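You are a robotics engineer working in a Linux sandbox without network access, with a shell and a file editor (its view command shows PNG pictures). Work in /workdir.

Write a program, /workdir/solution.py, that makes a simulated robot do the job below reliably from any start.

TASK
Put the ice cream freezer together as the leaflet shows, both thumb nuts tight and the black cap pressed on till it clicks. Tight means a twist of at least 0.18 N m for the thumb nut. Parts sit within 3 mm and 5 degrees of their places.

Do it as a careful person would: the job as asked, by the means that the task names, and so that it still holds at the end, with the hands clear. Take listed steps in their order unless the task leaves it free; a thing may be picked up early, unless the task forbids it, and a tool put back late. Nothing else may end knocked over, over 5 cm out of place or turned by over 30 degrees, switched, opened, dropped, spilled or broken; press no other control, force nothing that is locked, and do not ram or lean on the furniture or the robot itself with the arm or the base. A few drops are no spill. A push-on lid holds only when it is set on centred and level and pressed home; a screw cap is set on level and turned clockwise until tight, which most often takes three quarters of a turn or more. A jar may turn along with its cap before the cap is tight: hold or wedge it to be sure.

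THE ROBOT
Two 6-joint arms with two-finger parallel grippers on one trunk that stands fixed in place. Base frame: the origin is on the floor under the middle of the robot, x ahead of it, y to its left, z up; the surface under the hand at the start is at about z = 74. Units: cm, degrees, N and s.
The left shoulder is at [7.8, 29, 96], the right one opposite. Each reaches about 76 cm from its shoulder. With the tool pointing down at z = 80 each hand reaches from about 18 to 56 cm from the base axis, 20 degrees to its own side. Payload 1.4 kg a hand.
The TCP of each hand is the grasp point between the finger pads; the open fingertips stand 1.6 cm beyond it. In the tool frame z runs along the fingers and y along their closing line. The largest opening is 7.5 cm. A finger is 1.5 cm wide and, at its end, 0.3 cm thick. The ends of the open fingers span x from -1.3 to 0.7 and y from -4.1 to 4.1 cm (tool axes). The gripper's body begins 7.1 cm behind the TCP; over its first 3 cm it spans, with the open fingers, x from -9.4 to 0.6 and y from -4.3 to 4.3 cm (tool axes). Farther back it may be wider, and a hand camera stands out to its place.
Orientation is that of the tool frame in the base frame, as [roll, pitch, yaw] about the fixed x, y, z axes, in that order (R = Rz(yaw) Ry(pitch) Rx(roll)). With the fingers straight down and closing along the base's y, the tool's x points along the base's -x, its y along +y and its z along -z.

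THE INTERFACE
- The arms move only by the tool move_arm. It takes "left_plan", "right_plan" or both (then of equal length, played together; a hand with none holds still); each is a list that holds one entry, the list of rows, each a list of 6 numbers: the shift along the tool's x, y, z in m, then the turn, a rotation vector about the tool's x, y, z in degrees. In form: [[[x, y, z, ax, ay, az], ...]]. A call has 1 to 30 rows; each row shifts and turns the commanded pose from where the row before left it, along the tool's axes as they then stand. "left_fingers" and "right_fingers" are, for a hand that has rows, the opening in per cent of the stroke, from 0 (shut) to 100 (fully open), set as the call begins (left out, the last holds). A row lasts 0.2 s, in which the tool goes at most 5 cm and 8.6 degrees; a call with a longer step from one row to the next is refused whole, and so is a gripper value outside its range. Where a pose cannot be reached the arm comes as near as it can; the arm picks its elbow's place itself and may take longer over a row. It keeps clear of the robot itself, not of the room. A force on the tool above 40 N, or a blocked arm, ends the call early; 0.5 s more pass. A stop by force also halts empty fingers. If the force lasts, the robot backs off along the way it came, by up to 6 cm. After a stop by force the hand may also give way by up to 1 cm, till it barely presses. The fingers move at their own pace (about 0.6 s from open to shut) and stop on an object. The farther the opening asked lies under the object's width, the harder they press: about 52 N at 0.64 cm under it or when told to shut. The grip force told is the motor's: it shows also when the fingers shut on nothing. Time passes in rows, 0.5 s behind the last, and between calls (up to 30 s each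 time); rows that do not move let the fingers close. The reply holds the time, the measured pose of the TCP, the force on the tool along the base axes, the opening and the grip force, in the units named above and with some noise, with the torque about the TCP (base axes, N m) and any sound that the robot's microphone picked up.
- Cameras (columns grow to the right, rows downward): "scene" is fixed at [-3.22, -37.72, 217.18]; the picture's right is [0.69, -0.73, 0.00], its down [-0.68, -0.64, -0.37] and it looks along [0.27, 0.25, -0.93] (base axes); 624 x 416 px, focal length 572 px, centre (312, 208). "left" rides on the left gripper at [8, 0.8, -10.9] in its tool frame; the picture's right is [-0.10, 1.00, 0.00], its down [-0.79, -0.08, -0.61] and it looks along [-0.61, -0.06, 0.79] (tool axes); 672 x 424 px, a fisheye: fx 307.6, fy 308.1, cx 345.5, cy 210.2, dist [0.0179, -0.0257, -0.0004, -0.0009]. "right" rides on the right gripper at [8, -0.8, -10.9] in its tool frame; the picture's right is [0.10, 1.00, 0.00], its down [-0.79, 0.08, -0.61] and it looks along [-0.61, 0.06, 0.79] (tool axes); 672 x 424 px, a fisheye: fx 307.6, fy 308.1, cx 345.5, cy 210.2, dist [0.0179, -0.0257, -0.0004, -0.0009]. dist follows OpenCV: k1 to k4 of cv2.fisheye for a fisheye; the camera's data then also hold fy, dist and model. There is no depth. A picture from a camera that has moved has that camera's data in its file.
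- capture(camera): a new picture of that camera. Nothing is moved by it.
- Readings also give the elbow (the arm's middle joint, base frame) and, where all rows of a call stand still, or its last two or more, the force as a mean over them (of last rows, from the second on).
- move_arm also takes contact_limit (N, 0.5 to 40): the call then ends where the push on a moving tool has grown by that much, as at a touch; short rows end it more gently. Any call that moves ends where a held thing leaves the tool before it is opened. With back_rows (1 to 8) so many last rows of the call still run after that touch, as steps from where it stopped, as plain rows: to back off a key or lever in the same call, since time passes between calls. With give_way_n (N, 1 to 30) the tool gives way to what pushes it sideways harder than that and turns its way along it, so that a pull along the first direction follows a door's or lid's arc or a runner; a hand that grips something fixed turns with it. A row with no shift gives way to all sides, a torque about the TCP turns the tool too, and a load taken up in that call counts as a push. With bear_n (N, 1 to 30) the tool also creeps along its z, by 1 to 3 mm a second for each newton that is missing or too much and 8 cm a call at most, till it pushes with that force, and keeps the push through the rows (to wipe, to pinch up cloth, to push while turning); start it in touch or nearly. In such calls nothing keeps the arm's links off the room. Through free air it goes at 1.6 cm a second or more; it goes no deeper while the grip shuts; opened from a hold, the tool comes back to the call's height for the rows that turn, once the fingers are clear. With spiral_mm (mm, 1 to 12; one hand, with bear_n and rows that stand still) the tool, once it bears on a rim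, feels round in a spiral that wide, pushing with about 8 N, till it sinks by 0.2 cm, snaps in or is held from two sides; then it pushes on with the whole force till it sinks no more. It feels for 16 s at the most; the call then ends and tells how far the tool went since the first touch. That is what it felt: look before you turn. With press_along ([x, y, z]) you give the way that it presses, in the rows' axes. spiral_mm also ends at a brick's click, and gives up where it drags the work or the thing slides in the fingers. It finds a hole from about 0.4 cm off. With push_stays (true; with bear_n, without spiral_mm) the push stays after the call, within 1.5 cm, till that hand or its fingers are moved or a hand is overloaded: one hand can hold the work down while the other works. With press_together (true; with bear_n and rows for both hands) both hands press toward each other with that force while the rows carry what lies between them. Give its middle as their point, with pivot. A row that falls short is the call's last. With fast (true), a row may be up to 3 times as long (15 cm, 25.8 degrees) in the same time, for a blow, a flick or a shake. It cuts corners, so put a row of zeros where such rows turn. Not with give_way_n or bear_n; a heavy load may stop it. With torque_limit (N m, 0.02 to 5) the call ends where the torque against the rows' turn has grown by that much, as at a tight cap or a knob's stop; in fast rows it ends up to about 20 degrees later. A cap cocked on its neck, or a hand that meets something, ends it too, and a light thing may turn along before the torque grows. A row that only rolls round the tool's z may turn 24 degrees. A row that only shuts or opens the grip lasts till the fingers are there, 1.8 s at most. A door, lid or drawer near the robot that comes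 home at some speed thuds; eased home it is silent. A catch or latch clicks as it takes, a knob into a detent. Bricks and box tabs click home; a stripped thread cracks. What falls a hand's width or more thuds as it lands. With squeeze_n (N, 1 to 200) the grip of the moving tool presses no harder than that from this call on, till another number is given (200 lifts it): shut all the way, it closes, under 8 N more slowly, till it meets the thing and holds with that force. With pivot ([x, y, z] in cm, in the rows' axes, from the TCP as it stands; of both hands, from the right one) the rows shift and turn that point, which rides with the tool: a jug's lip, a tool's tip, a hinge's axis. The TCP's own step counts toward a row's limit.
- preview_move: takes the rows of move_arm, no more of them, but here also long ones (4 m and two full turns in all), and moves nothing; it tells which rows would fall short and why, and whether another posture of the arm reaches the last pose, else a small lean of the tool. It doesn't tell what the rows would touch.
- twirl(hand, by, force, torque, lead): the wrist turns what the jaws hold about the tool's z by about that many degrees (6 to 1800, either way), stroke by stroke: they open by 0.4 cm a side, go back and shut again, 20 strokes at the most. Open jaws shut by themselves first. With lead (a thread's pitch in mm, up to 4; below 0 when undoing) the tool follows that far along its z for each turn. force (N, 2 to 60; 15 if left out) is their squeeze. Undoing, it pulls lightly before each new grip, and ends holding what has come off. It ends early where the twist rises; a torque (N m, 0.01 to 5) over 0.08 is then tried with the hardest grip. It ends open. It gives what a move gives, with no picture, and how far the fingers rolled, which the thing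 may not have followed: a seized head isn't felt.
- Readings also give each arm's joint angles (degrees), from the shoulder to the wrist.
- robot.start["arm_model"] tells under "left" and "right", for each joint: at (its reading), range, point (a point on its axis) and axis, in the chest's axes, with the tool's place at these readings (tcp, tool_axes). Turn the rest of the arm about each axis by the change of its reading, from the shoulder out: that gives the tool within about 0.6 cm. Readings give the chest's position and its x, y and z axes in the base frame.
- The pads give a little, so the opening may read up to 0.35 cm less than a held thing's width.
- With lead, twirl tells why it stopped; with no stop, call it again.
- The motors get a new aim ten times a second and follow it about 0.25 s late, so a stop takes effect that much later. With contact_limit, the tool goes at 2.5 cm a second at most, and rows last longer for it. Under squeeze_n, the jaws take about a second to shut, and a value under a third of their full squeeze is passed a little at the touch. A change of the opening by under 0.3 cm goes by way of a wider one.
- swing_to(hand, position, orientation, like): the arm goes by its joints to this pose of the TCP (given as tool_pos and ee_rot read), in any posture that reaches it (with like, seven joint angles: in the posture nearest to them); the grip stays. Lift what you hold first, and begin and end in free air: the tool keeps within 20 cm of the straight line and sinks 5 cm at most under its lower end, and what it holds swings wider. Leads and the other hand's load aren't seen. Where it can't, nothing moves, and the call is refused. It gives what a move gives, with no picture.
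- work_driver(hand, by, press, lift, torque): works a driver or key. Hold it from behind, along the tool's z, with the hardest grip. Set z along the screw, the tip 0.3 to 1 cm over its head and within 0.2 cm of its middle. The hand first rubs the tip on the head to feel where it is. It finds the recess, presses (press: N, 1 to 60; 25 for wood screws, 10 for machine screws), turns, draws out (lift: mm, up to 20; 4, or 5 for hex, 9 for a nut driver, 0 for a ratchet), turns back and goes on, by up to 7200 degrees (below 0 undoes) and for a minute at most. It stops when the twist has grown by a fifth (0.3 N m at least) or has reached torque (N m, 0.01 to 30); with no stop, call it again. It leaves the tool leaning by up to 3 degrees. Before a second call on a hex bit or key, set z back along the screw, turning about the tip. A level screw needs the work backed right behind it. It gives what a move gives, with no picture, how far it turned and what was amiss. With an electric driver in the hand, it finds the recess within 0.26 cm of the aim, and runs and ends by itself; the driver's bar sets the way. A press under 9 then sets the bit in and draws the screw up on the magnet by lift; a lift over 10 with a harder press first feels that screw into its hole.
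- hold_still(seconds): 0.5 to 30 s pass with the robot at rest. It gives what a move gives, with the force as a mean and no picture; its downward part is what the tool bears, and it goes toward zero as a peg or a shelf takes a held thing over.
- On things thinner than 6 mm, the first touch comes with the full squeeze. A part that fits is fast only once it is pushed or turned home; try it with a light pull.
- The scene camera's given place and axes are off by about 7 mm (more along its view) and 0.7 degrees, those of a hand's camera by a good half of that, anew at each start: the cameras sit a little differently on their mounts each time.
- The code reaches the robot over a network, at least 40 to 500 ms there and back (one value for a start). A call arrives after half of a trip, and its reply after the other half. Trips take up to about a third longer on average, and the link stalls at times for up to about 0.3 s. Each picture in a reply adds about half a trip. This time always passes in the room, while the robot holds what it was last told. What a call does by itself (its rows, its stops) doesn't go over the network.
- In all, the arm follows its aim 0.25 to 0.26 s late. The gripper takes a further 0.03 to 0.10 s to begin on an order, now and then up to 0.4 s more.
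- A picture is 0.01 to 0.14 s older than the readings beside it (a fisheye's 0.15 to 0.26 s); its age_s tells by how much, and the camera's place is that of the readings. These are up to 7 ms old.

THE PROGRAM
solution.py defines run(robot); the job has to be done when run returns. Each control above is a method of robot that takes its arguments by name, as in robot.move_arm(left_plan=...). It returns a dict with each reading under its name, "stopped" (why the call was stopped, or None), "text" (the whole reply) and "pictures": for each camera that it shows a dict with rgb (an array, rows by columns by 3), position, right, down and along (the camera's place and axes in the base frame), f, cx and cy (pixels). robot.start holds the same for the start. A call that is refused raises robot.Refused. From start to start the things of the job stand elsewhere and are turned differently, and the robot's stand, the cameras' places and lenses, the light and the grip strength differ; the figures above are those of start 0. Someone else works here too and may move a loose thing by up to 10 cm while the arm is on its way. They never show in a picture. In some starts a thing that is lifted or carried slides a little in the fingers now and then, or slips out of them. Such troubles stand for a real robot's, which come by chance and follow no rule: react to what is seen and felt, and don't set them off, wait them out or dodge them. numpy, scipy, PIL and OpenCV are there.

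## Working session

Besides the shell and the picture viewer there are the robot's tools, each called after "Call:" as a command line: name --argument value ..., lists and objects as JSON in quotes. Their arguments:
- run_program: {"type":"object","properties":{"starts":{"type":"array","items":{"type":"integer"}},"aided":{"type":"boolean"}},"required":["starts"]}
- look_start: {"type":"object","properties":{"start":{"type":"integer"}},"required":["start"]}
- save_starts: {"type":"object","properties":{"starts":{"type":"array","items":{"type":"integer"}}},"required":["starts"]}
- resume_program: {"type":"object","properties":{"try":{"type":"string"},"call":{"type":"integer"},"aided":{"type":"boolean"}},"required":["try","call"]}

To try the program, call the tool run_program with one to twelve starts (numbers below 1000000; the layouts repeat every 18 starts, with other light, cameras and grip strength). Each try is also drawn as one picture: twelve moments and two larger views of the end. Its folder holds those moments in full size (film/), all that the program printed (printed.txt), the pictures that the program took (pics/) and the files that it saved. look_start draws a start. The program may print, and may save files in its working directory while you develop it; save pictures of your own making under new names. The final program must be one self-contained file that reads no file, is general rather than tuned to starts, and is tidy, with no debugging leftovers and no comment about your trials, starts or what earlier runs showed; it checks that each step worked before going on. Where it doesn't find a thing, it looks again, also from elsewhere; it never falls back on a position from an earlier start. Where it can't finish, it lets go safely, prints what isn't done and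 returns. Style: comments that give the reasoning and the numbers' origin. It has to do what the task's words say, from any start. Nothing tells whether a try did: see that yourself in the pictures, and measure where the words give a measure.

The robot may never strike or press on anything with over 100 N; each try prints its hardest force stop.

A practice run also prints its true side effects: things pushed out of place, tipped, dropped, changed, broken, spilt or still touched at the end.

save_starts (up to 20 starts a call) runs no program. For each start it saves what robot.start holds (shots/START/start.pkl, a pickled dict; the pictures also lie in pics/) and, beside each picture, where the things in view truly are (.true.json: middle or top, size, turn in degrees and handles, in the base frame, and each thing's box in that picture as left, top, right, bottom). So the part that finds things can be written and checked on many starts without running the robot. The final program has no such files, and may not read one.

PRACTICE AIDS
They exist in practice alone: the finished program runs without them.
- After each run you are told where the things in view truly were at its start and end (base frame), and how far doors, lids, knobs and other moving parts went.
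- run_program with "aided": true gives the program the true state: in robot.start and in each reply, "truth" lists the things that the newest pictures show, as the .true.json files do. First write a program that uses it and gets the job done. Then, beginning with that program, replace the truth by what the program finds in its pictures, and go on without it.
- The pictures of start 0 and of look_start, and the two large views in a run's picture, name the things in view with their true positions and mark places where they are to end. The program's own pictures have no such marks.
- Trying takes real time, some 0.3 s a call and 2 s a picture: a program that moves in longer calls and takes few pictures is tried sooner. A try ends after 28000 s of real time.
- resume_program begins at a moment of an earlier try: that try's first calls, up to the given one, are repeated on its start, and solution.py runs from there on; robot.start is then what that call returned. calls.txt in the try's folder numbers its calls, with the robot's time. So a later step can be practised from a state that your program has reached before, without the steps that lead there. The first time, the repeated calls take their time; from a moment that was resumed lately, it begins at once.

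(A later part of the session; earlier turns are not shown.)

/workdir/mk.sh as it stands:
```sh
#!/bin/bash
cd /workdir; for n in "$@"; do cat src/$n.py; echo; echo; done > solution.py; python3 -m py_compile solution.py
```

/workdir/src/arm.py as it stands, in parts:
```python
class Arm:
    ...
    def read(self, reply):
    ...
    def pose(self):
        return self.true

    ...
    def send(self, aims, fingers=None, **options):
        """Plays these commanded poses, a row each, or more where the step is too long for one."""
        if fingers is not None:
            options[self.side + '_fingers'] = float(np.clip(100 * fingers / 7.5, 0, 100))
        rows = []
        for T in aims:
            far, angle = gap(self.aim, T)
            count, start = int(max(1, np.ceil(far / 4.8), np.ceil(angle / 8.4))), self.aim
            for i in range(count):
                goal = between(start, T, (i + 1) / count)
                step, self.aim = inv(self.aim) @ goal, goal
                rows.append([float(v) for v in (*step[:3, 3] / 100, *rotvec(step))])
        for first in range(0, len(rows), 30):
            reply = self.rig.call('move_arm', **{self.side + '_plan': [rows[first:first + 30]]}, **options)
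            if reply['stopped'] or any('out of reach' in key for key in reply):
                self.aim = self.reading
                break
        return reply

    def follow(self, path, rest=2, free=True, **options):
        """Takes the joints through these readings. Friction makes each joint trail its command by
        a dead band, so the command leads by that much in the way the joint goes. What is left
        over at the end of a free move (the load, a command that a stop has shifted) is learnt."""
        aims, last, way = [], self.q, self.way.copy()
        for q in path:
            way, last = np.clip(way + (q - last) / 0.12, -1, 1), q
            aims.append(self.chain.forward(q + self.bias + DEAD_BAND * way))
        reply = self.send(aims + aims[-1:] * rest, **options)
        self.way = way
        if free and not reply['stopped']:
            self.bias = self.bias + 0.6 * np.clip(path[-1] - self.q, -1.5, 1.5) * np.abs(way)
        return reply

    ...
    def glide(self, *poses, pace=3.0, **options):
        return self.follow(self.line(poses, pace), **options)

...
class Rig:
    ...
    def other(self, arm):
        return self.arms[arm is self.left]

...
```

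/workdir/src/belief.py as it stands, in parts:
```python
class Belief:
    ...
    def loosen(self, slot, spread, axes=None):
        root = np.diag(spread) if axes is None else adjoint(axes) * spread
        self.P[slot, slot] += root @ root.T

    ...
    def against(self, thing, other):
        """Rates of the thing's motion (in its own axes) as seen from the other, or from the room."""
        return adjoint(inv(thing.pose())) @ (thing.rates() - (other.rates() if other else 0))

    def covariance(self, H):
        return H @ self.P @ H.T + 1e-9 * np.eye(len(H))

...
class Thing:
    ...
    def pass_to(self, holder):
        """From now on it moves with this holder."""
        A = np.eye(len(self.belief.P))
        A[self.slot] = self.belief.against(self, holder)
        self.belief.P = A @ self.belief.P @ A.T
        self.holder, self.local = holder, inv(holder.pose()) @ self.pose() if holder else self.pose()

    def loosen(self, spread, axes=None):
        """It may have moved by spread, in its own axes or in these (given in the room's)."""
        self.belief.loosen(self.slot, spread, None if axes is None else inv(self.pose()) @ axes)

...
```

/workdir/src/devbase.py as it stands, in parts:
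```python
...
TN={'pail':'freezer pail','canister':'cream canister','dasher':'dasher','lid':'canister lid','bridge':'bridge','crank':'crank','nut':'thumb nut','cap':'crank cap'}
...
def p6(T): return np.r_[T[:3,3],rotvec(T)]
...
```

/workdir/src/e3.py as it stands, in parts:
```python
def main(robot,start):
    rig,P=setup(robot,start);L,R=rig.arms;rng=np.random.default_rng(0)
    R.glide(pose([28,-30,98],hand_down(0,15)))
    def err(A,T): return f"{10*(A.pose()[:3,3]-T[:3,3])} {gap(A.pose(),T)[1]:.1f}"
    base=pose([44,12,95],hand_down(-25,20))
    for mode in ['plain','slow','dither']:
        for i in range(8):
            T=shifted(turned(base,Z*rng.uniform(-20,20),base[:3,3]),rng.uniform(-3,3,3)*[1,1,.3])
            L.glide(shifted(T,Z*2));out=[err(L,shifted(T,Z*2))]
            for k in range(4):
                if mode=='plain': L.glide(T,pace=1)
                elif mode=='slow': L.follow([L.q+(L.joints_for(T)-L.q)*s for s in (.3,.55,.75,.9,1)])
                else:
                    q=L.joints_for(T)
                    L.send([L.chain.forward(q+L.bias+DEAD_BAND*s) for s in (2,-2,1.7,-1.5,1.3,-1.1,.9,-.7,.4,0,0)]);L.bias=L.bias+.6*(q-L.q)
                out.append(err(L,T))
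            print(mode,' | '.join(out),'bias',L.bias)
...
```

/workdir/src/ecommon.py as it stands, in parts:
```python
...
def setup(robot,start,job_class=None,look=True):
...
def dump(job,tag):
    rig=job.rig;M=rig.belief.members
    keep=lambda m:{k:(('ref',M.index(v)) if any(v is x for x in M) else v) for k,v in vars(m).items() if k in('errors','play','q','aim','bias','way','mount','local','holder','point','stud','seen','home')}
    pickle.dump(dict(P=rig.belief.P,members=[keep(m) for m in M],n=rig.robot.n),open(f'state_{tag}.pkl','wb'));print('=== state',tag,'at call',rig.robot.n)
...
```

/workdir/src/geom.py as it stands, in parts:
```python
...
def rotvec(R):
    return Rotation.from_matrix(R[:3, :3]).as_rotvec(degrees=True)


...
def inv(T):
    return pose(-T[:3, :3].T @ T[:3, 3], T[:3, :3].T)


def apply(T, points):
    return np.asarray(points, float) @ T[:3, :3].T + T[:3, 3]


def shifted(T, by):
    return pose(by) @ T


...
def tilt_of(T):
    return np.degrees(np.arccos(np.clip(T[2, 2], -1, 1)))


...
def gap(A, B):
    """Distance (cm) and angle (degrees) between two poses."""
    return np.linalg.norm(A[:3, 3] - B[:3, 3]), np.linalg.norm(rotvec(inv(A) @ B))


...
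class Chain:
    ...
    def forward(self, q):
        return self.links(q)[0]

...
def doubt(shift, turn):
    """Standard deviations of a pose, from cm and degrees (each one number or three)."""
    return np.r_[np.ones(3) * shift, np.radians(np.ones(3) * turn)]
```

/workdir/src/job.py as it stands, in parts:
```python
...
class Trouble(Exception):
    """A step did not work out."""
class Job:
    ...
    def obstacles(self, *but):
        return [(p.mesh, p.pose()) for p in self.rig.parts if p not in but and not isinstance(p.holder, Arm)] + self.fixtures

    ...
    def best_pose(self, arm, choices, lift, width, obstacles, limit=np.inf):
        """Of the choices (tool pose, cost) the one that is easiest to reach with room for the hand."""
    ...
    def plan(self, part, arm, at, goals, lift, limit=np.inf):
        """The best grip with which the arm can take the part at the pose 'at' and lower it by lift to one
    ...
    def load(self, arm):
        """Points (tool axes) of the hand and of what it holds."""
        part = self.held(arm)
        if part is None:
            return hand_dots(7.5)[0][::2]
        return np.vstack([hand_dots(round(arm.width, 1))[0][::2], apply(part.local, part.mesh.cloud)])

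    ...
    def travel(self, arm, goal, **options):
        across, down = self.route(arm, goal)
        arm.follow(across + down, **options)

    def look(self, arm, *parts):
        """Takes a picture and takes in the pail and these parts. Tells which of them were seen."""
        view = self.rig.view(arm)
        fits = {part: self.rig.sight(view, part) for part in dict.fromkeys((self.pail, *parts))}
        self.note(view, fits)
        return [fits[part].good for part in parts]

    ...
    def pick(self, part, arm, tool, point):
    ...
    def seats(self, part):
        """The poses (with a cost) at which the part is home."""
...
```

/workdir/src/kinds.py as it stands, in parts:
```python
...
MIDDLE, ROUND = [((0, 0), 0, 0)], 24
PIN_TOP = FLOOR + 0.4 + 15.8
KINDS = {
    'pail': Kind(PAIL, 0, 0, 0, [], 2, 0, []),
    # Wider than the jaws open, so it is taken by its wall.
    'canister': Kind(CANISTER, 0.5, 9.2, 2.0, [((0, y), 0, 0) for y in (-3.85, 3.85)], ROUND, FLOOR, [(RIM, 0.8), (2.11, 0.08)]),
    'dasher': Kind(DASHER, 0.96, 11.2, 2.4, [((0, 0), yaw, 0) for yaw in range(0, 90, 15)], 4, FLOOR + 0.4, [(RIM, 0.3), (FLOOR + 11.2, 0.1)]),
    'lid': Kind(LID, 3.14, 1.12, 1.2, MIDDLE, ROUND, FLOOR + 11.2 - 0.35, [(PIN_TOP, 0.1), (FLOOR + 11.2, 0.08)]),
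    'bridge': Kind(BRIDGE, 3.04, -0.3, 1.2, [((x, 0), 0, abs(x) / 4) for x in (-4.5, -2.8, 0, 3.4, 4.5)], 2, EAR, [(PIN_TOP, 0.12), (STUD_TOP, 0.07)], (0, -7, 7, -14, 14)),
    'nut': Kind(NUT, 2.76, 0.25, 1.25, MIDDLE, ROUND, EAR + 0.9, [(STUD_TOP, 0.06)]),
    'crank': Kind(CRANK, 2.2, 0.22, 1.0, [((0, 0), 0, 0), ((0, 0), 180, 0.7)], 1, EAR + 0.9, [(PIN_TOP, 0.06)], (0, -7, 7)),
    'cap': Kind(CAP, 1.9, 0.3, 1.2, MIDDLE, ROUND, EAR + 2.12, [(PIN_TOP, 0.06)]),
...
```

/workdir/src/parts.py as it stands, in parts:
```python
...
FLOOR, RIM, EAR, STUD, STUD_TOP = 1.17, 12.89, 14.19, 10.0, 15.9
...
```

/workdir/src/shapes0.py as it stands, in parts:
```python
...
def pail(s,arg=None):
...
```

```bash
cd /workdir && ls runs runs/005* v | head -120; cat dev.py mont.py crop.py; cat t10.py
```

```text
runs:
002_start1
003_start0
004_start2
005_start2
006_start2

runs/005_start2:
calls.txt
film
film.png
hand31.jpg
hand33.jpg
log.pkl
o000_left.jpg
o000_right.jpg
o002_right.jpg
o004_left.jpg
o006_left.jpg
o008_left.jpg
o010_left.jpg
o011_right.jpg
o013_left.jpg
o015_left.jpg
o018_right.jpg
o020_right.jpg
o022_right.jpg
o024_right.jpg
o028_right.jpg
pics
printed.txt
solution.py

v:
D4.pkl
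a.png
a1.png
a2.png
b.png
bridge.png
c.png
canister.png
cap.png
crank.png
dasher.png
lid.png
nut.png
o000_left.jpg
o000_right.jpg
sheet0.png
sheet1.png
sheet2.png
import pickle,json,glob,os,sys,time
def src(*names):
    return '\n'.join(open(f'/workdir/src/{n}.py').read() for n in names)
def draw(view,items,k=3,box=None,color=(0,255,255),pad=25,im=None):
    import cv2,numpy as np
    if im is None: im=cv2.resize(view.rgb[:,:,::-1],None,fx=k,fy=k,interpolation=cv2.INTER_CUBIC)
    allp=[]
    for px in items:
        allp.append(px)
        for p in px: cv2.circle(im,tuple(np.round(((p+.5)*k-.5)*4).astype(int)),3,color,-1,cv2.LINE_AA,2)
    if box=='auto':
        P=np.vstack(allp)
        if len(P)==0: return im
        box=[*np.maximum(P.min(0)-pad,0),*(P.max(0)+pad)]
    if box is not None:
        b=(np.array(box)*k).astype(int); im=im[b[1]:b[3],b[0]:b[2]]
    return im
def tile(ims,out,cols,size=None,labels=None):
    import cv2,numpy as np
    if size: ims=[cv2.resize(i,None,fx=min(size[0]/i.shape[1],size[1]/i.shape[0]),fy=min(size[0]/i.shape[1],size[1]/i.shape[0]),interpolation=cv2.INTER_AREA) for i in ims]
    H=max(i.shape[0] for i in ims);W=max(i.shape[1] for i in ims)
    ims=[np.pad(i,((0,H-i.shape[0]),(0,W-i.shape[1]),(0,0))) for i in ims]
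    if labels:
        for i,l in zip(ims,labels): cv2.putText(i,str(l),(3,14),0,0.45,(0,0,0),3);cv2.putText(i,str(l),(3,14),0,0.45,(255,255,255),1)
    while len(ims)%cols: ims.append(np.zeros_like(ims[0]))
    cv2.imwrite(out,np.vstack([np.hstack(ims[i:i+cols]) for i in range(0,len(ims),cols)]))
def grid(view_rgb,box,k):
    import cv2,numpy as np
    x0,y0,x1,y1=box
    im=cv2.resize(np.ascontiguousarray(view_rgb[y0:y1,x0:x1,::-1]),None,fx=k,fy=k,interpolation=cv2.INTER_CUBIC)
    im=(255*(im/255.)**0.6).astype(np.uint8)
    for x in range((x0//20+1)*20,x1,20):
        for y in range((y0//20+1)*20,y1,20): cv2.drawMarker(im,(int((x-x0+.5)*k),int((y-y0+.5)*k)),(0,255,255),0,5,1)
        cv2.putText(im,str(x),(int((x-x0)*k)-12,12),0,0.4,(0,255,255),1)
    for y in range((y0//20+1)*20,y1,20): cv2.putText(im,str(y),(0,int((y-y0)*k)+6),0,0.4,(0,255,255),1)
    return im
import sys,cv2,numpy as np,os,glob
# mont.py out cols scale files...
out,cols,k=sys.argv[1],int(sys.argv[2]),float(sys.argv[3])
ims=[]
for f in sys.argv[4:]:
    im=cv2.imread(f); im=cv2.resize(im,None,fx=k,fy=k,interpolation=cv2.INTER_AREA if k<1 else cv2.INTER_CUBIC)
    cv2.putText(im,os.path.basename(f)[:-4],(3,14),0,0.5,(0,255,255),1); ims.append(im)
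H=max(i.shape[0] for i in ims);W=max(i.shape[1] for i in ims)
ims=[np.pad(i,((0,H-i.shape[0]),(0,W-i.shape[1]),(0,0))) for i in ims]
while len(ims)%cols: ims.append(np.zeros_like(ims[0]))
cv2.imwrite(out,np.vstack([np.hstack(ims[i:i+cols]) for i in range(0,len(ims),cols)]))
import sys,cv2,pickle,numpy as np
def load(f):
    if ':' in f:
        s,c=f.split(':'); return pickle.load(open(f'shots/{s}/start.pkl','rb'))['pictures'][c]['rgb'][:,:,::-1].copy()
    return cv2.imread(f)
if __name__=='__main__':
    f,x0,y0,x1,y1,k,out=sys.argv[1:8]
    im=load(f)[int(y0):int(y1),int(x0):int(x1)]
    cv2.imwrite(out,cv2.resize(im,None,fx=float(k),fy=float(k),interpolation=cv2.INTER_CUBIC))
from dev import *
exec(src('geom','vis','belief','parts','arm','plan','kinds','job','devbase','ecommon'))
class Fake:
    n=0
os.chdir('v')
for s in map(int,sys.argv[1:]) if sys.argv[1:] else [s for s in range(18) if s!=15]:
    r=Fake();r.start=pickle.load(open(f'/workdir/shots/{s}/start.pkl','rb'));job,rig,P=setup(r,s,look=False);t=time.time();out=[]
    for n in ['canister','dasher','lid','bridge','nut','nut2','crank','cap']:
        p=P[n];k=p.kind;o=n+':'
        for A in rig.arms:
            c,T,pt=job.plan(p,A,p.pose(),job.seats(p),k.gates[0][0]+1-k.seat)
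            o+=' -' if T is None else f' {c:.1f}/{180-tilt_of(T):.0f}'
        out.append(o);p.local=job.seats(p)[1 if n=='crank' else 0][0]
    print(s,' | '.join(out),f'{time.time()-t:.1f}s')
```

View /workdir/start0/pics/000_scene.png

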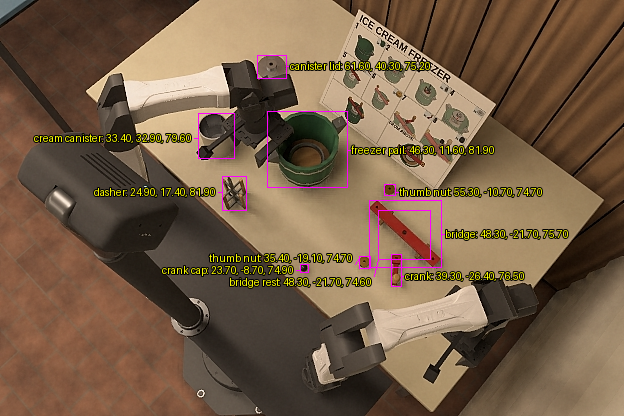

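View /workdir/start0/pics/000_left.png

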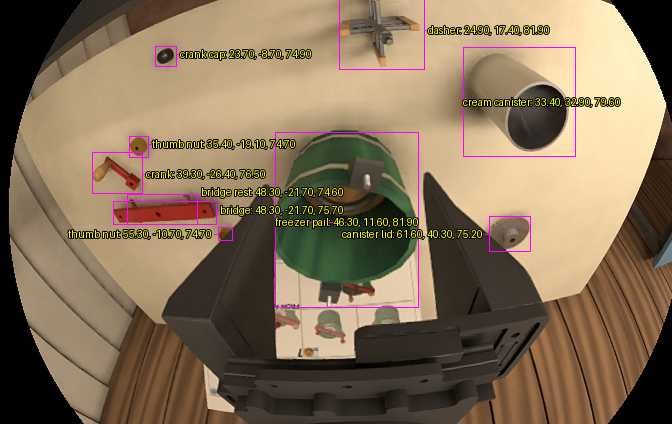

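```bash
cd /workdir && python3 - <<'E'
import re
s=open('src/arm.py').read()
s=s.replace("""            if reply['stopped'] or any('out of reach' in key for key in reply):
                self.aim = self.reading
                break
        return reply
""","""            self.halted = bool(reply['stopped']) or any('out of reach' in key for key in reply)
            if self.halted:
                self.aim = self.reading
                break
        return reply
""")
s=s.replace("if free and not reply['stopped']:","if free and not self.halted:")
open('src/arm.py','w').write(s)
s=open('src/kinds.py').read()
s=s.replace("[(RIM, 0.8), (2.11, 0.08)]","[('pail', RIM, 0.8), ('pail', 2.11, 0.08)]")
s=s.replace("[(RIM, 0.3), (FLOOR + 11.2, 0.1)]","[('canister', 11.2, 0.1)]")
s=s.replace("[(PIN_TOP, 0.1), (FLOOR + 11.2, 0.08)]","[('dasher', 15.8, 0.1), ('canister', 11.2, 0.08)]")
s=s.replace("[(PIN_TOP, 0.12), (STUD_TOP, 0.07)]","[('dasher', 15.8, 0.12), ('pail', STUD_TOP, 0.07)]")
s=s.replace("[(STUD_TOP, 0.06)]","[('pail', STUD_TOP, 0.06)]")
s=s.replace("[(PIN_TOP, 0.06)], (0, -7, 7)","[('dasher', 15.8, 0.1), ('dasher', 14.8, 0.06)], (0, -7, 7)")
s=s.replace("[(PIN_TOP, 0.06)]","[('dasher', 15.8, 0.06)]")
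s=s.replace("PIN_TOP = FLOOR + 0.4 + 15.8\n","")
s+="""

def lift_of(kind):
    guide, height, _ = kind.gates[0]
    return KINDS[guide].seat + height + 1.0 - kind.seat
"""
open('src/kinds.py','w').write(s)
s=open('src/job.py').read()
s+='''
    def named(self, name):
        return next(p for p in self.rig.parts if p.name == name)

    def park(self, arm):
        goal = arm.chain.forward(np.array([48 * np.sign(arm.chain.base[1]) * arm.chain.axes[0, 2], 0, 85, 90, 90, 0]))
        if gap(arm.pose(), goal)[0] > 6:
            self.travel(arm, goal)

    def over(self, part, home, guide, height, up):
        """The part's pose, level and turned as at home (pail's axes), up cm over that height on the guide's axis."""
        point = apply(guide.pose(), [*home[:2, 3], height] if guide is self.pail else Z * height)
        return pose(point + Z * up, (self.pail.pose() @ home)[:3, :3])

    def lower(self, part):
        arm, kind = part.holder, part.kind
        G = inv(part.local)
        tool, _ = self.best_pose(arm, [(T @ G, extra) for T, extra in self.seats(part)], lift_of(kind), kind.width + 1, self.obstacles())
        if tool is None:
            raise Trouble('the %s cannot be brought to its place' % part.name)
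        home = inv(self.pail.pose()) @ tool @ part.local
        self.travel(arm, shifted(tool, Z * lift_of(kind)))
        for name, height, play in kind.gates:
            guide = self.named(name)
            for attempt in range(5):
                self.look(arm, guide, part)
                T = self.over(part, home, guide, height, 0.3)
                off = part.pose()[:3, 3] - T[:3, 3]
                print('   gate', name, height, 'off', off, rotvec(part.pose() @ inv(T)), 'sd', np.sqrt(np.diag(self.belief.covariance(self.belief.against(part, guide))))[:3], 'F', arm.force)
                if np.hypot(*off[:2]) < play and off[2] < max(0.35, 3 * play):
                    break
                arm.glide(T @ inv(part.local), pace=1.2)
        return home

    def sink(self, part, home, extra=0.3):
        arm = part.holder
        name, height, _ = part.kind.gates[-1]
        T = self.over(part, home, self.named(name), height, 0)
        T[2, 3] = (self.pail.pose() @ home)[2, 3]
        arm.glide(shifted(T, -Z * extra) @ inv(part.local), pace=0.5, free=False)
        print('   sunk', part.pose()[:3, 3] - T[:3, 3], 'F', arm.force)
        part.loosen(doubt(0.1, 1))
        self.look(arm, part)
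        print('   seen', part.pose()[:3, 3] - T[:3, 3], rotvec(part.pose() @ inv(T)))
        return T

    def release(self, part):
        arm = part.holder
        part.pass_to(self.pail)
        part.loosen(doubt((0.08, 0.08, 0.15), 1))
        arm.send([arm.aim] * 2, fingers=part.kind.width + 1.2)
        arm.glide(shifted(arm.pose(), Z * 3.5), pace=1.2, free=False)
        self.look(arm, part)
        print('   released', part.name, p6(part.local))
'''
open('src/job.py','w').write(s)
s=open('src/ecommon.py').read()
s+='''
def tr(robot,*names):
    t=robot.last.get('truth') or []
    if isinstance(t,dict): t=t.get('things',[])
    for x in t:
        if any(TN[n]==x['name'] for n in names): print('      truth',{k:v for k,v in x.items() if k in('name','centre','foot_top_z','yaw','tilt')})
def fetch(job,part,arms=None):
    plans=[(job.plan(part,A,part.pose(),job.seats(part),lift_of(part.kind)),A) for A in arms or job.rig.arms]
    (c,tool,pt),A=min(plans,key=lambda p:p[0][0])
    print('PICK',part.name,A.side,'cost',c,'lean',180-tilt_of(tool),'at',tool[:3,3])
    job.park(job.rig.other(A))
    job.pick(part,A,tool,pt);return A
'''
open('src/ecommon.py','w').write(s)
open('src/e4.py','w').write('''def main(robot,start):
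    job,rig,P=setup(robot,start)
    for n in ['canister','dasher','lid']:
        p=P[n];A=fetch(job,p);tr(robot,n)
        home=job.lower(p);tr(robot,n,'pail')
        job.sink(p,home);tr(robot,n)
        job.release(p);tr(robot,n)
        dump(job,n)
''')
E
./mk.sh geom vis belief parts arm plan kinds job devbase ecommon e4; python3 -c "
import json;print(json.load(open('/workdir/shots/2/pics/000_scene.true.json')))"
```

```text
{'time_s': 0.0, 'things': [{'name': 'freezer pail', 'centre': [45.0, 15.7, 81.9], 'size': [22.6, 17.2, 15.9], 'yaw': 29.0, 'tilt': 0, 'foot_top_z': [74.0, 89.9], 'box': [214, 165, 284, 264]}, {'name': 'cream canister', 'centre': [48.0, 35.3, 79.6], 'size': [8.0, 8.0, 11.2], 'yaw': -105.0, 'tilt': 0, 'foot_top_z': [74.0, 85.2], 'box': [153, 239, 208, 292]}, {'name': 'dasher', 'centre': [34.2, 34.9, 81.9], 'size': [7.0, 7.0, 15.8], 'yaw': -85.0, 'tilt': 0, 'foot_top_z': [74.0, 89.8], 'box': [204, 307, 242, 342]}, {'name': 'canister lid', 'centre': [45.0, 51.9, 75.2], 'size': [8.5, 8.5, 2.4], 'yaw': -102.0, 'tilt': 0, 'foot_top_z': [74.0, 76.3], 'box': [100, 311, 145, 357]}, {'name': 'bridge', 'centre': [50.8, -18.1, 75.7], 'size': [22.6, 3.0, 0.9], 'yaw': -92.0, 'tilt': 0, 'foot_top_z': [75.2, 76.1], 'box': [344, 84, 433, 149]}, {'name': 'crank', 'centre': [59.0, -6.1, 76.5], 'size': [8.0, 2.2, 5.0], 'yaw': 59.0, 'tilt': 0, 'foot_top_z': [74.0, 79.0], 'box': [304, 108, 342, 125]}, {'name': 'thumb nut', 'centre': [43.0, -13.9, 74.7], 'size': [2.8, 2.8, 1.5], 'yaw': 65.0, 'tilt': 0, 'foot_top_z': [74.0, 75.5], 'box': [391, 148, 404, 162]}, {'name': 'thumb nut', 'centre': [35.9, -1.3, 74.7], 'size': [2.8, 2.8, 1.5], 'yaw': -130.0, 'tilt': 0, 'foot_top_z': [74.0, 75.5], 'box': [363, 207, 378, 221]}, {'name': 'crank cap', 'centre': [43.7, -20.4, 74.9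], 'size': [1.9, 1.9, 1.8], 'yaw': -126.0, 'tilt': 0, 'foot_top_z': [74.0, 75.8], 'box': [414, 131, 424, 142]}, {'name': 'bridge rest', 'centre': [50.8, -18.1, 74.6], 'size': [14.0, 5.0, 1.2], 'yaw': -92.0, 'tilt': 0, 'foot_top_z': [74.0, 75.2], 'box': [357, 92, 411, 144]}]}
```

Call:
run_program --starts '[2]' --aided true

```text
start 2: the program ran to its end; ended at 138 s after 78 calls; force stops 0; side effects: churn dasher is still touched; picture: runs/007_start2/film.png
truly, at the start (base frame, cm): freezer pail middle [45.0, 15.7, 81.9], turned 29.0 degrees; cream canister middle [48.0, 35.3, 79.6], turned -105.0 degrees; dasher middle [34.2, 34.9, 81.9], turned -85.0 degrees; canister lid middle [45.0, 51.9, 75.2], turned -102.0 degrees; bridge middle [50.8, -18.1, 75.7], turned -92.0 degrees; crank middle [59.0, -6.1, 76.5], turned 59.0 degrees; thumb nut middle [43.0, -13.9, 74.7], turned 65.0 degrees; thumb nut middle [35.9, -1.3, 74.7], turned -130.0 degrees; crank cap middle [43.7, -20.4, 74.9], turned -126.0 degrees; bridge rest middle [50.8, -18.1, 74.6], turned -92.0 degrees
truly, at the end (base frame, cm): freezer pail middle [45.0, 15.7, 81.9], turned 29.0 degrees; cream canister middle [45.2, 15.6, 80.8], turned -106.0 degrees; dasher middle [45.4, 15.6, 83.5], turned -152.0 degrees; canister lid middle [49.9, 48.3, 75.2], turned -99.0 degrees; bridge middle [50.8, -18.1, 75.7], turned -92.0 degrees; crank middle [59.0, -6.1, 76.5], turned 59.0 degrees; thumb nut middle [43.0, -13.9, 74.7], turned 65.0 degrees; thumb nut middle [35.9, -1.3, 74.7], turned -130.0 degrees; crank cap middle [43.7, -20.4, 74.9], turned -126.0 degrees; leaflet middle [76.4, 24.7, 87.3], turned -86.0 degrees; bridge rest middle [50.8, -18.1, 74.6],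 turned -92.0 degrees
09  0.04 -0.08] w 0.0 37.7
  see 57 left lid!! 304:0.05/0.7
lifted left # 57 true [44.6  51.93 78.84]  F [-0.5 -1.2 -1.4] [-0.01 -0.07 -0.03] w 0.0 37.1
   in hand moved [0. 0. 0. 0. 0. 0.]
      truth {'name': 'canister lid', 'centre': [49.9, 48.3, 75.2], 'yaw': -99.0, 'tilt': 0, 'foot_top_z': [74.0, 76.3]}
  see 59 left pail 593:0.92/1.4, dasher 175:0.74/1.0, lid!! 315:0.24/2.6
   gate dasher 15.8 off [-0.13  0.34  0.82] [-0.05 -0.19  0.67] sd [0.28 0.28 0.16] F [ 6.  -1.6  1.7]
  see 61 left pail 590:0.91/2.2, dasher 183:0.67/0.5, lid!! 312:0.23/2.8
   gate dasher 15.8 off [0.07 0.15 0.45] [ 0.07 -0.57 -0.22] sd [0.28 0.28 0.15] F [-0.9  0.   1.7]
  see 63 left pail 610:0.90/1.4, dasher 177:0.76/0.4, lid!! 316:0.26/2.8
   gate dasher 15.8 off [ 0.02 -0.03  0.07] [ 0.13 -0.17 -0.24] sd [0.27 0.27 0.15] F [-0.2  0.2  1.1]
  see 64 left pail 608:0.91/0.7, canister 176:0.92/0.9, lid!! 309:0.18/1.6
   gate canister 11.2 off [ 0.14 -0.21  4.87] [ 0.14 -0.15 -0.24] sd [0.27 0.27 0.15] F [-0.2  0.2  1.1]
  see 66 left pail 675:0.89/3.4, canister 182:0.95/1.2, lid!! 313:0.20/2.0
   gate canister 11.2 off [ 0.2  -0.27  3.21] [-0.9  -2.53 -0.05] sd [0.27 0.27 0.14] F [ 1.7 -0.9 15.8]
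  see 68 left pail 665:0.90/2.8, canister 183:0.91/1.6, lid!! 305:0.17/1.4
   gate canister 11.2 off [ 0.21 -0.3   3.18] [-1.34 -2.48 -0.14] sd [0.27 0.27 0.14] F [ 0.4 -0.6 19.3]
  see 70 left pail 654:0.76/3.6, canister 189:0.80/3.1, lid!! 310:0.19/1.5
   gate canister 11.2 off [ 0.27 -0.26  3.14] [-1.52 -3.01 -0.13] sd [0.27 0.27 0.14] F [-1.8 -0.5 22.2]
  see 72 left pail 636:0.88/4.0, canister 187:0.92/2.4, lid!! 311:0.17/1.7
   gate canister 11.2 off [ 0.3  -0.27  3.15] [-1.63 -3.28 -0.02] sd [0.27 0.27 0.14] F [-2.5  0.3 26.3]
      truth {'name': 'freezer pail', 'centre': [45.0, 15.7, 81.9], 'yaw': 29.0, 'tilt': 0, 'foot_top_z': [74.0, 89.9]}
      truth {'name': 'canister lid', 'centre': [49.9, 48.3, 75.2], 'yaw': -99.0, 'tilt': 0, 'foot_top_z': [74.0, 76.3]}
   sunk [ 0.2  -0.19  2.93] F [-8.5  2.3 29.9]
  see 75 left pail!! 710:0.24/2.4, lid!! 314:0.15/1.9
   seen [ 0.2  -0.19  2.93] [-1.3  -2.66 -0.09]
      truth {'name': 'canister lid', 'centre': [49.9, 48.3, 75.2], 'yaw': -99.0, 'tilt': 0, 'foot_top_z': [74.0, 76.3]}
  see 78 left pail 668:0.89/1.9, lid!! 328:0.22/2.5
   released lid [  0.13  -0.33  14.95  -2.65   3.84 179.87]
      truth {'name': 'canister lid', 'centre': [49.9, 48.3, 75.2], 'yaw': -99.0, 'tilt': 0, 'foot_top_z': [74.0, 76.3]}
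=== state lid at call 78
```

```bash
cd /workdir && head -c 9000 runs/007_start2/printed.txt; head -30 runs/007_start2/calls.txt | cut -c1-200
```

```text
  see 0 left pail 664:0.88/2.2, bridge 99:0.95/2.1, lid 98:0.63/2.8, canister 105:0.80/1.4, dasher 429:0.78/1.1, nut 30:0.73/0.6, nut 37:0.67/0.4, cap 18:0.91/0.5
  see 0 right pail 374:0.94/2.0, bridge 124:0.96/1.7, crank 83:0.90/0.8, lid 56:0.81/2.9, canister 86:0.88/2.0, dasher 324:0.83/2.4, nut 37:0.67/1.6, nut 38:0.73/1.6, cap 17:0.96/2.2
PICK canister left cost 0.12289969681743815 lean 8.041462028569981 at [46.51 38.94 84.86]
  see 3 left pail!! 482:0.35/3.5, canister!! 352:0.28/4.4
  see 5 left pail!! 474:0.37/3.1, canister!! 368:0.26/4.0
at grip left # 8 true [46.61 38.93 84.78] err [ 0.1  -0.01 -0.09] [ 0.09 -0.18 -0.02] F [6.2 2.  0.6] [-0.01  0.05 -0.02] w 2.51 0.0
shut left # 9 true [46.57 38.98 84.77] err [ 0.06  0.04 -0.09] [ 0.15 -0.06 -0.01] F [ 4.3  1.3 -0.5] [0.05 0.06 0.02] w 0.36 57.4
  see 11 left pail!! 488:0.36/2.9, canister 321:0.66/3.7
lifted left # 11 true [46.48 38.95 87.27]  F [-0.7  0.3 -3.9] [ 0.08 -0.03  0.01] w 0.26 57.4
   in hand moved [-0.1  -0.47 -0.83 -0.43  0.45 -0.13]
      truth {'name': 'cream canister', 'centre': [47.9, 34.2, 80.9], 'yaw': -104.0, 'tilt': 1, 'foot_top_z': [75.2, 86.6]}
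  see 13 left pail 412:0.95/2.9, canister 322:0.69/1.0
   gate pail 12.89 off [-0.08 -0.08  0.45] [ 0.56  0.24 -0.03] sd [0.02 0.04 0.04] F [ 0.7 -0.9 -0.3]
  see 14 left pail 412:0.96/1.4, canister 323:0.68/0.8
   gate pail 2.11 off [-0.1  -0.07 11.22] [0.56 0.35 0.12] sd [0.02 0.04 0.03] F [ 0.7 -0.9 -0.3]
  see 16 left pail 946:0.79/4.7, canister 323:0.76/0.8
   gate pail 2.11 off [-0.29  0.07 -0.23] [0.47 0.83 0.3 ] sd [0.02 0.03 0.02] F [ 2.3 -0.1  0.4]
  see 18 left pail 949:0.80/2.9, canister 322:0.76/0.8
   gate pail 2.11 off [-0.29  0.15 -0.29] [0.35 0.78 0.15] sd [0.02 0.02 0.02] F [ 5.2 -2.5 -1.3]
  see 20 left pail 958:0.84/2.5, canister 322:0.81/0.9
   gate pail 2.11 off [-0.09  0.11 -0.1 ] [0.26 0.23 0.08] sd [0.01 0.02 0.02] F [ 5.3 -2.2 -1.1]
  see 22 left pail 959:0.85/0.7, canister 322:0.71/0.6
   gate pail 2.11 off [-0.06  0.06 -0.03] [ 0.04  0.02 -0.12] sd [0.01 0.02 0.01] F [ 5.4 -0.5 -3.8]
      truth {'name': 'freezer pail', 'centre': [45.0, 15.7, 81.9], 'yaw': 29.0, 'tilt': 0, 'foot_top_z': [74.0, 89.9]}
      truth {'name': 'cream canister', 'centre': [45.2, 15.5, 81.8], 'yaw': -106.0, 'tilt': 1, 'foot_top_z': [76.1, 87.6]}
   sunk [-0.22  0.08  0.31] F [-0.3 -1.   2.3]
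  see 25 left pail 965:0.81/2.0, canister 289:0.95/3.0
   seen [-0.04  0.02  0.1 ] [-0.39 -0.31  0.71]
      truth {'name': 'cream canister', 'centre': [45.1, 15.7, 80.9], 'yaw': -106.0, 'tilt': 1, 'foot_top_z': [75.2, 86.6]}
  see 28 left pail 751:0.92/2.2, canister 329:0.93/1.3
   released canister [   0.02   -0.02    1.18    0.09    0.24 -134.4 ]
      truth {'name': 'cream canister', 'centre': [45.1, 15.6, 80.8], 'yaw': -106.0, 'tilt': 0, 'foot_top_z': [75.2, 86.4]}
=== state canister at call 28
PICK dasher left cost 0.41137766666580344 lean 16.01277411086059 at [33.57 34.6  86.91]
  see 30 left pail!! 630:0.66/6.1, dasher!! 623:0.38/2.9
  see 32 left pail!! 602:0.69/7.5, dasher!! 805:0.26/1.6
at grip left # 34 true [33.62 34.56 86.97] err [ 0.05 -0.03  0.06] [-0.09 -0.25  0.01] F [-0.5 -1.2  2.5] [-0.06  0.08 -0.01] w 2.97 0.0
shut left # 35 true [33.54 34.69 86.88] err [-0.04  0.09 -0.03] [ 0.44  0.17 -0.13] F [-1.7  0.5  0.9] [0.   0.   0.01] w 0.89 56.8
  see 37 left pail!! 599:0.79/7.4, dasher 747:0.77/4.6
lifted left # 37 true [33.12 34.54 88.86]  F [ 0.3  0.3 -4. ] [-0.04 -0.03  0.04] w 0.89 56.8
   in hand moved [-0.56  0.69  0.42  0.24  0.84  0.54]
      truth {'name': 'dasher', 'centre': [34.1, 34.7, 84.1], 'yaw': -85.0, 'tilt': 1, 'foot_top_z': [76.1, 92.1]}
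  see 39 left pail 503:0.94/1.7, canister 184:0.88/0.4, dasher 749:0.76/1.4
   gate canister 11.2 off [-0.09  0.25  0.42] [0.56 0.56 0.24] sd [0.02 0.03 0.04] F [ 6.2 -1.7  0.9]
  see 41 left pail 517:0.95/0.7, canister 185:0.86/0.5, dasher 746:0.75/0.9
   gate canister 11.2 off [-0.1   0.02 -0.06] [0.16 0.25 0.04] sd [0.01 0.02 0.04] F [ 5.7 -2.   1.5]
  see 43 left pail 516:0.93/1.2, canister 183:0.86/0.9, dasher 745:0.76/0.7
   gate canister 11.2 off [-0.08  0.02 -0.08] [0.1  0.14 0.05] sd [0.01 0.02 0.03] F [ 6.4 -1.5  1.1]
      truth {'name': 'freezer pail', 'centre': [45.0, 15.7, 81.9], 'yaw': 29.0, 'tilt': 0, 'foot_top_z': [74.0, 89.9]}
      truth {'name': 'dasher', 'centre': [44.9, 15.7, 94.7], 'yaw': -151.0, 'tilt': 0, 'foot_top_z': [86.8, 102.6]}
   sunk [ 0.15 -0.13  0.04] F [ 0.  -1.2  1. ]
  see 45 left pail 1126:0.71/2.1, dasher 277:0.73/1.0
   seen [ 0.27 -0.2  -0.01] [ 0.14  0.05 -0.08]
      truth {'name': 'dasher', 'centre': [45.2, 15.6, 83.8], 'yaw': -151.0, 'tilt': 0, 'foot_top_z': [75.8, 91.7]}
  see 48 left pail 857:0.83/3.2, dasher 396:0.62/1.5
   released dasher [  0.08  -0.28   1.37  -0.05  -0.31 179.55]
      truth {'name': 'dasher', 'centre': [45.2, 15.5, 83.5], 'yaw': -152.0, 'tilt': 0, 'foot_top_z': [75.6, 91.4]}
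=== state dasher at call 48
PICK lid left cost 0.07471244914202244 lean 8.028621480546832 at [44.76 52.01 76.8 ]
  see 50 left lid!! 316:0.03/0.4
  see 52 left lid!! 330:0.03/0.9
at grip left # 54 true [44.83 52.02 76.85] err [0.07 0.02 0.05] [ 0.07 -0.14 -0.05] F [-0.2  0.2  2.2] [-0.02  0.06 -0.03] w 5.18 0.1
shut left # 55 true [44.79 52.04 76.76] err [ 0.03  0.04 -0.04] [ 0.07 -0.14  0.05] F [-0.6  0.3  2.4] [-0.09  0.04 -0.08] w 0.0 37.7
  see 57 left lid!! 304:0.05/0.7
lifted left # 57 true [44.6  51.93 78.84]  F [-0.5 -1.2 -1.4] [-0.01 -0.07 -0.03] w 0.0 37.1
   in hand moved [0. 0. 0. 0. 0. 0.]
      truth {'name': 'canister lid', 'centre': [49.9, 48.3, 75.2], 'yaw': -99.0, 'tilt': 0, 'foot_top_z': [74.0, 76.3]}
  see 59 left pail 593:0.92/1.4, dasher 175:0.74/1.0, lid!! 315:0.24/2.6
   gate dasher 15.8 off [-0.13  0.34  0.82] [-0.05 -0.19  0.67] sd [0.28 0.28 0.16] F [ 6.  -1.6  1.7]
  see 61 left pail 590:0.91/2.2, dasher 183:0.67/0.5, lid!! 312:0.23/2.8
   gate dasher 15.8 off [0.07 0.15 0.45] [ 0.07 -0.57 -0.22] sd [0.28 0.28 0.15] F [-0.9  0.   1.7]
  see 63 left pail 610:0.90/1.4, dasher 177:0.76/0.4, lid!! 316:0.26/2.8
   gate dasher 15.8 off [ 0.02 -0.03  0.07] [ 0.13 -0.17 -0.24] sd [0.27 0.27 0.15] F [-0.2  0.2  1.1]
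  see 64 left pail 608:0.91/0.7, canister 176:0.92/0.9, lid!! 309:0.18/1.6
   gate canister 11.2 off [ 0.14 -0.21  4.87] [ 0.14 -0.15 -0.24] sd [0.27 0.27 0.15] F [-0.2  0.2  1.1]
  see 66 left pail 675:0.89/3.4, canister 182:0.95/1.2, lid!! 313:0.20/2.0
   gate canister 11.2 off [ 0.2  -0.27  3.21] [-0.9  -2.53 -0.05] sd [0.27 0.27 0.14] F [ 1.7 -0.9 15.8]
  see 68 left pail 665:0.90/2.8, canister 183:0.91/1.6, lid!! 305:0.17/1.4
   gate canister 11.2 off [ 0.21 -0.3   3.18] [-1.34 -2.48 -0.14] sd [0.27 0.27 0.14] F [ 0.4 -0.6 19.3]
  see 70 left pail 654:0.76/3.6, canister 189:0.80/3.1, lid!! 310:0.19/1.5
   gate canister 11.2 off [ 0.27 -0.26  3.14] [-1.52 -3.01 -0.13] sd [0.27 0.27 0.14] F [-1.8 -0.5 22.2]
  see 72 left pail 636:0.88/4.0, canister 187:0.92/2.4, lid!! 311:0.17/1.7
   gate canister 11.2 off [ 0.3  -0.27  3.15] [-1.63 -3.28 -0.02] sd [0.27 0.27 0.14] F [-2.5  0.3 26.3]
      truth {'name': 'freezer pail', 'centre': [45.0, 15.7, 81.9], 'yaw': 29.0, 'tilt': 0, 'foot_top_z': [74.0, 89.9]}
      truth {'name': 'canister lid', 'centre': [49.9, 48.3, 75.2], 'yaw': -99.0, 'tilt': 0, 'foot_top_z': [74.0, 76.3]}
   sunk [ 0.2  -0.19  2.93] F [-8.5  2.3 29.9]
  see 75 left pail!! 710:0.24/2.4, lid!! 314:0.15/1.9
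   seen [ 0.2  -0.19  2.93] [-1.3  -2.66 -0.09]
      truth {'name': 'canister lid', 'centre': [49.9, 48.3, 75.2], 'yaw': -99.0, 'tilt': 0, 'foot_top_z': [74.0, 76.3]}
  see 78 left pail 668:0.89/1.9, lid!! 328:0.22/2.5
   released lid [  0.13  -0.33  14.95  -2.65   3.84 179.87]
      truth {'name': 'canister lid', 'centre': [49.9, 48.3, 75.2], 'yaw': -99.0, 'tilt': 0, 'foot_top_z': [74.0, 76.3]}
=== state lid at call 78
1 8.3 s move_arm
2 13.0 s move_arm
3 13.5 s capture
4 15.8 s move_arm
5 16.2 s capture
6 18.2 s move_arm
7 19.7 s move_arm
8 21.2 s move_arm
9 22.7 s move_arm
10 24.6 s move_arm
11 25.0 s capture
12 29.6 s move_arm
13 30.1 s capture
14 30.8 s capture
15 34.3 s move_arm
16 34.7 s capture
17 36.5 s move_arm
18 36.9 s capture
19 38.7 s move_arm
20 39.1 s capture
21 40.9 s move_arm
22 41.3 s capture
23 43.1 s move_arm
24 45.0 s move_arm
25 45.4 s capture
26 47.3 s move_arm
27 49.2 s move_arm
28 49.6 s capture
29 53.9 s move_arm
30 54.3 s capture
```

View /workdir/runs/007_start2/film.png

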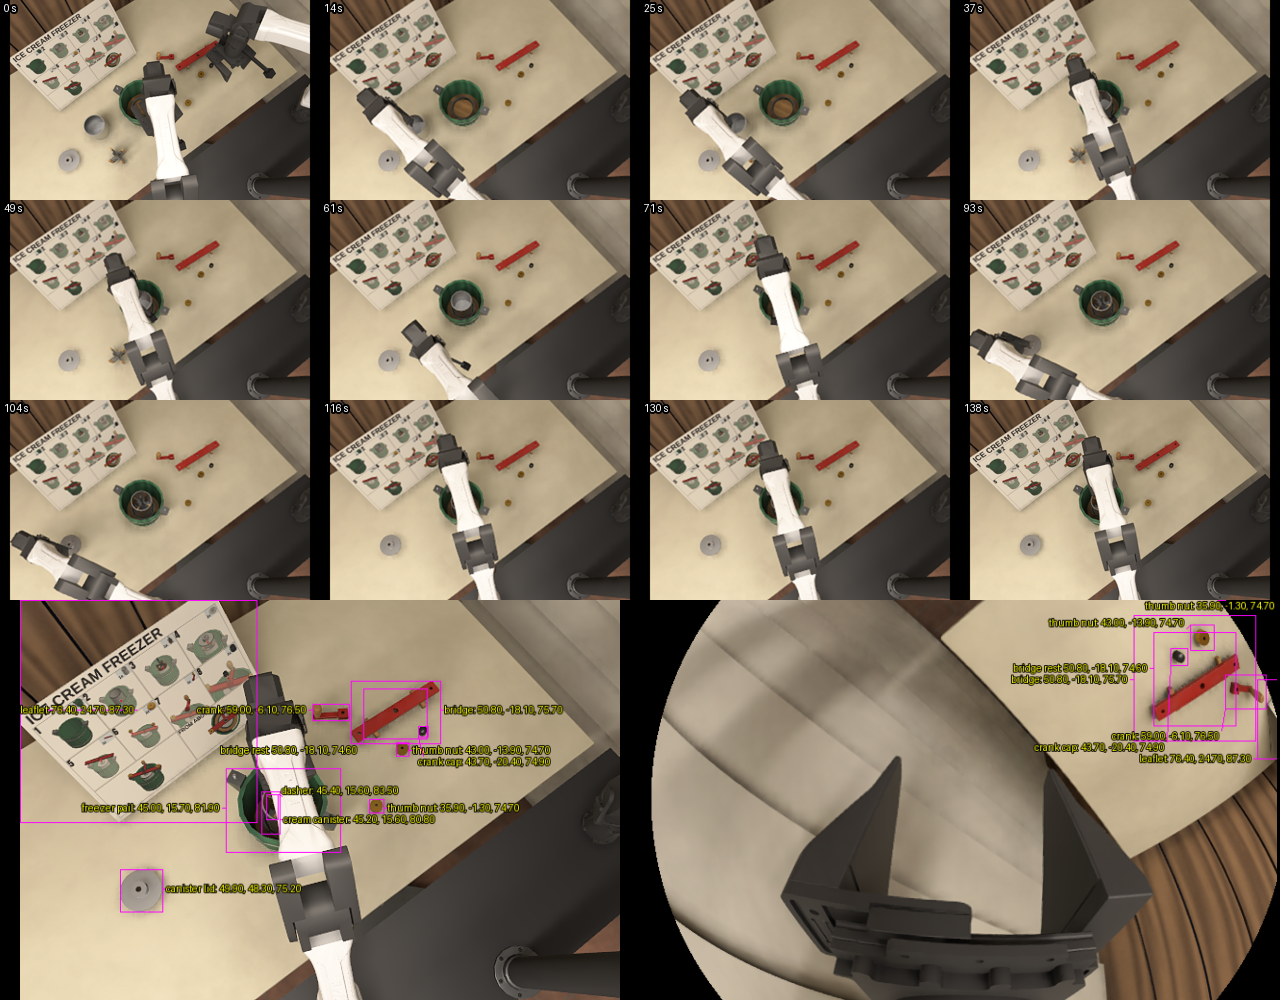

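```bash
cd /workdir && R=runs/007_start2; python3 mont.py v/a.png 3 0.45 $R/o000_left.jpg $R/o003_left.jpg $R/o011_left.jpg $R/o016_left.jpg $R/o028_left.jpg $R/o030_left.jpg $R/o037_left.jpg $R/o045_left.jpg $R/o048_left.jpg
```

```text
(no output)
```

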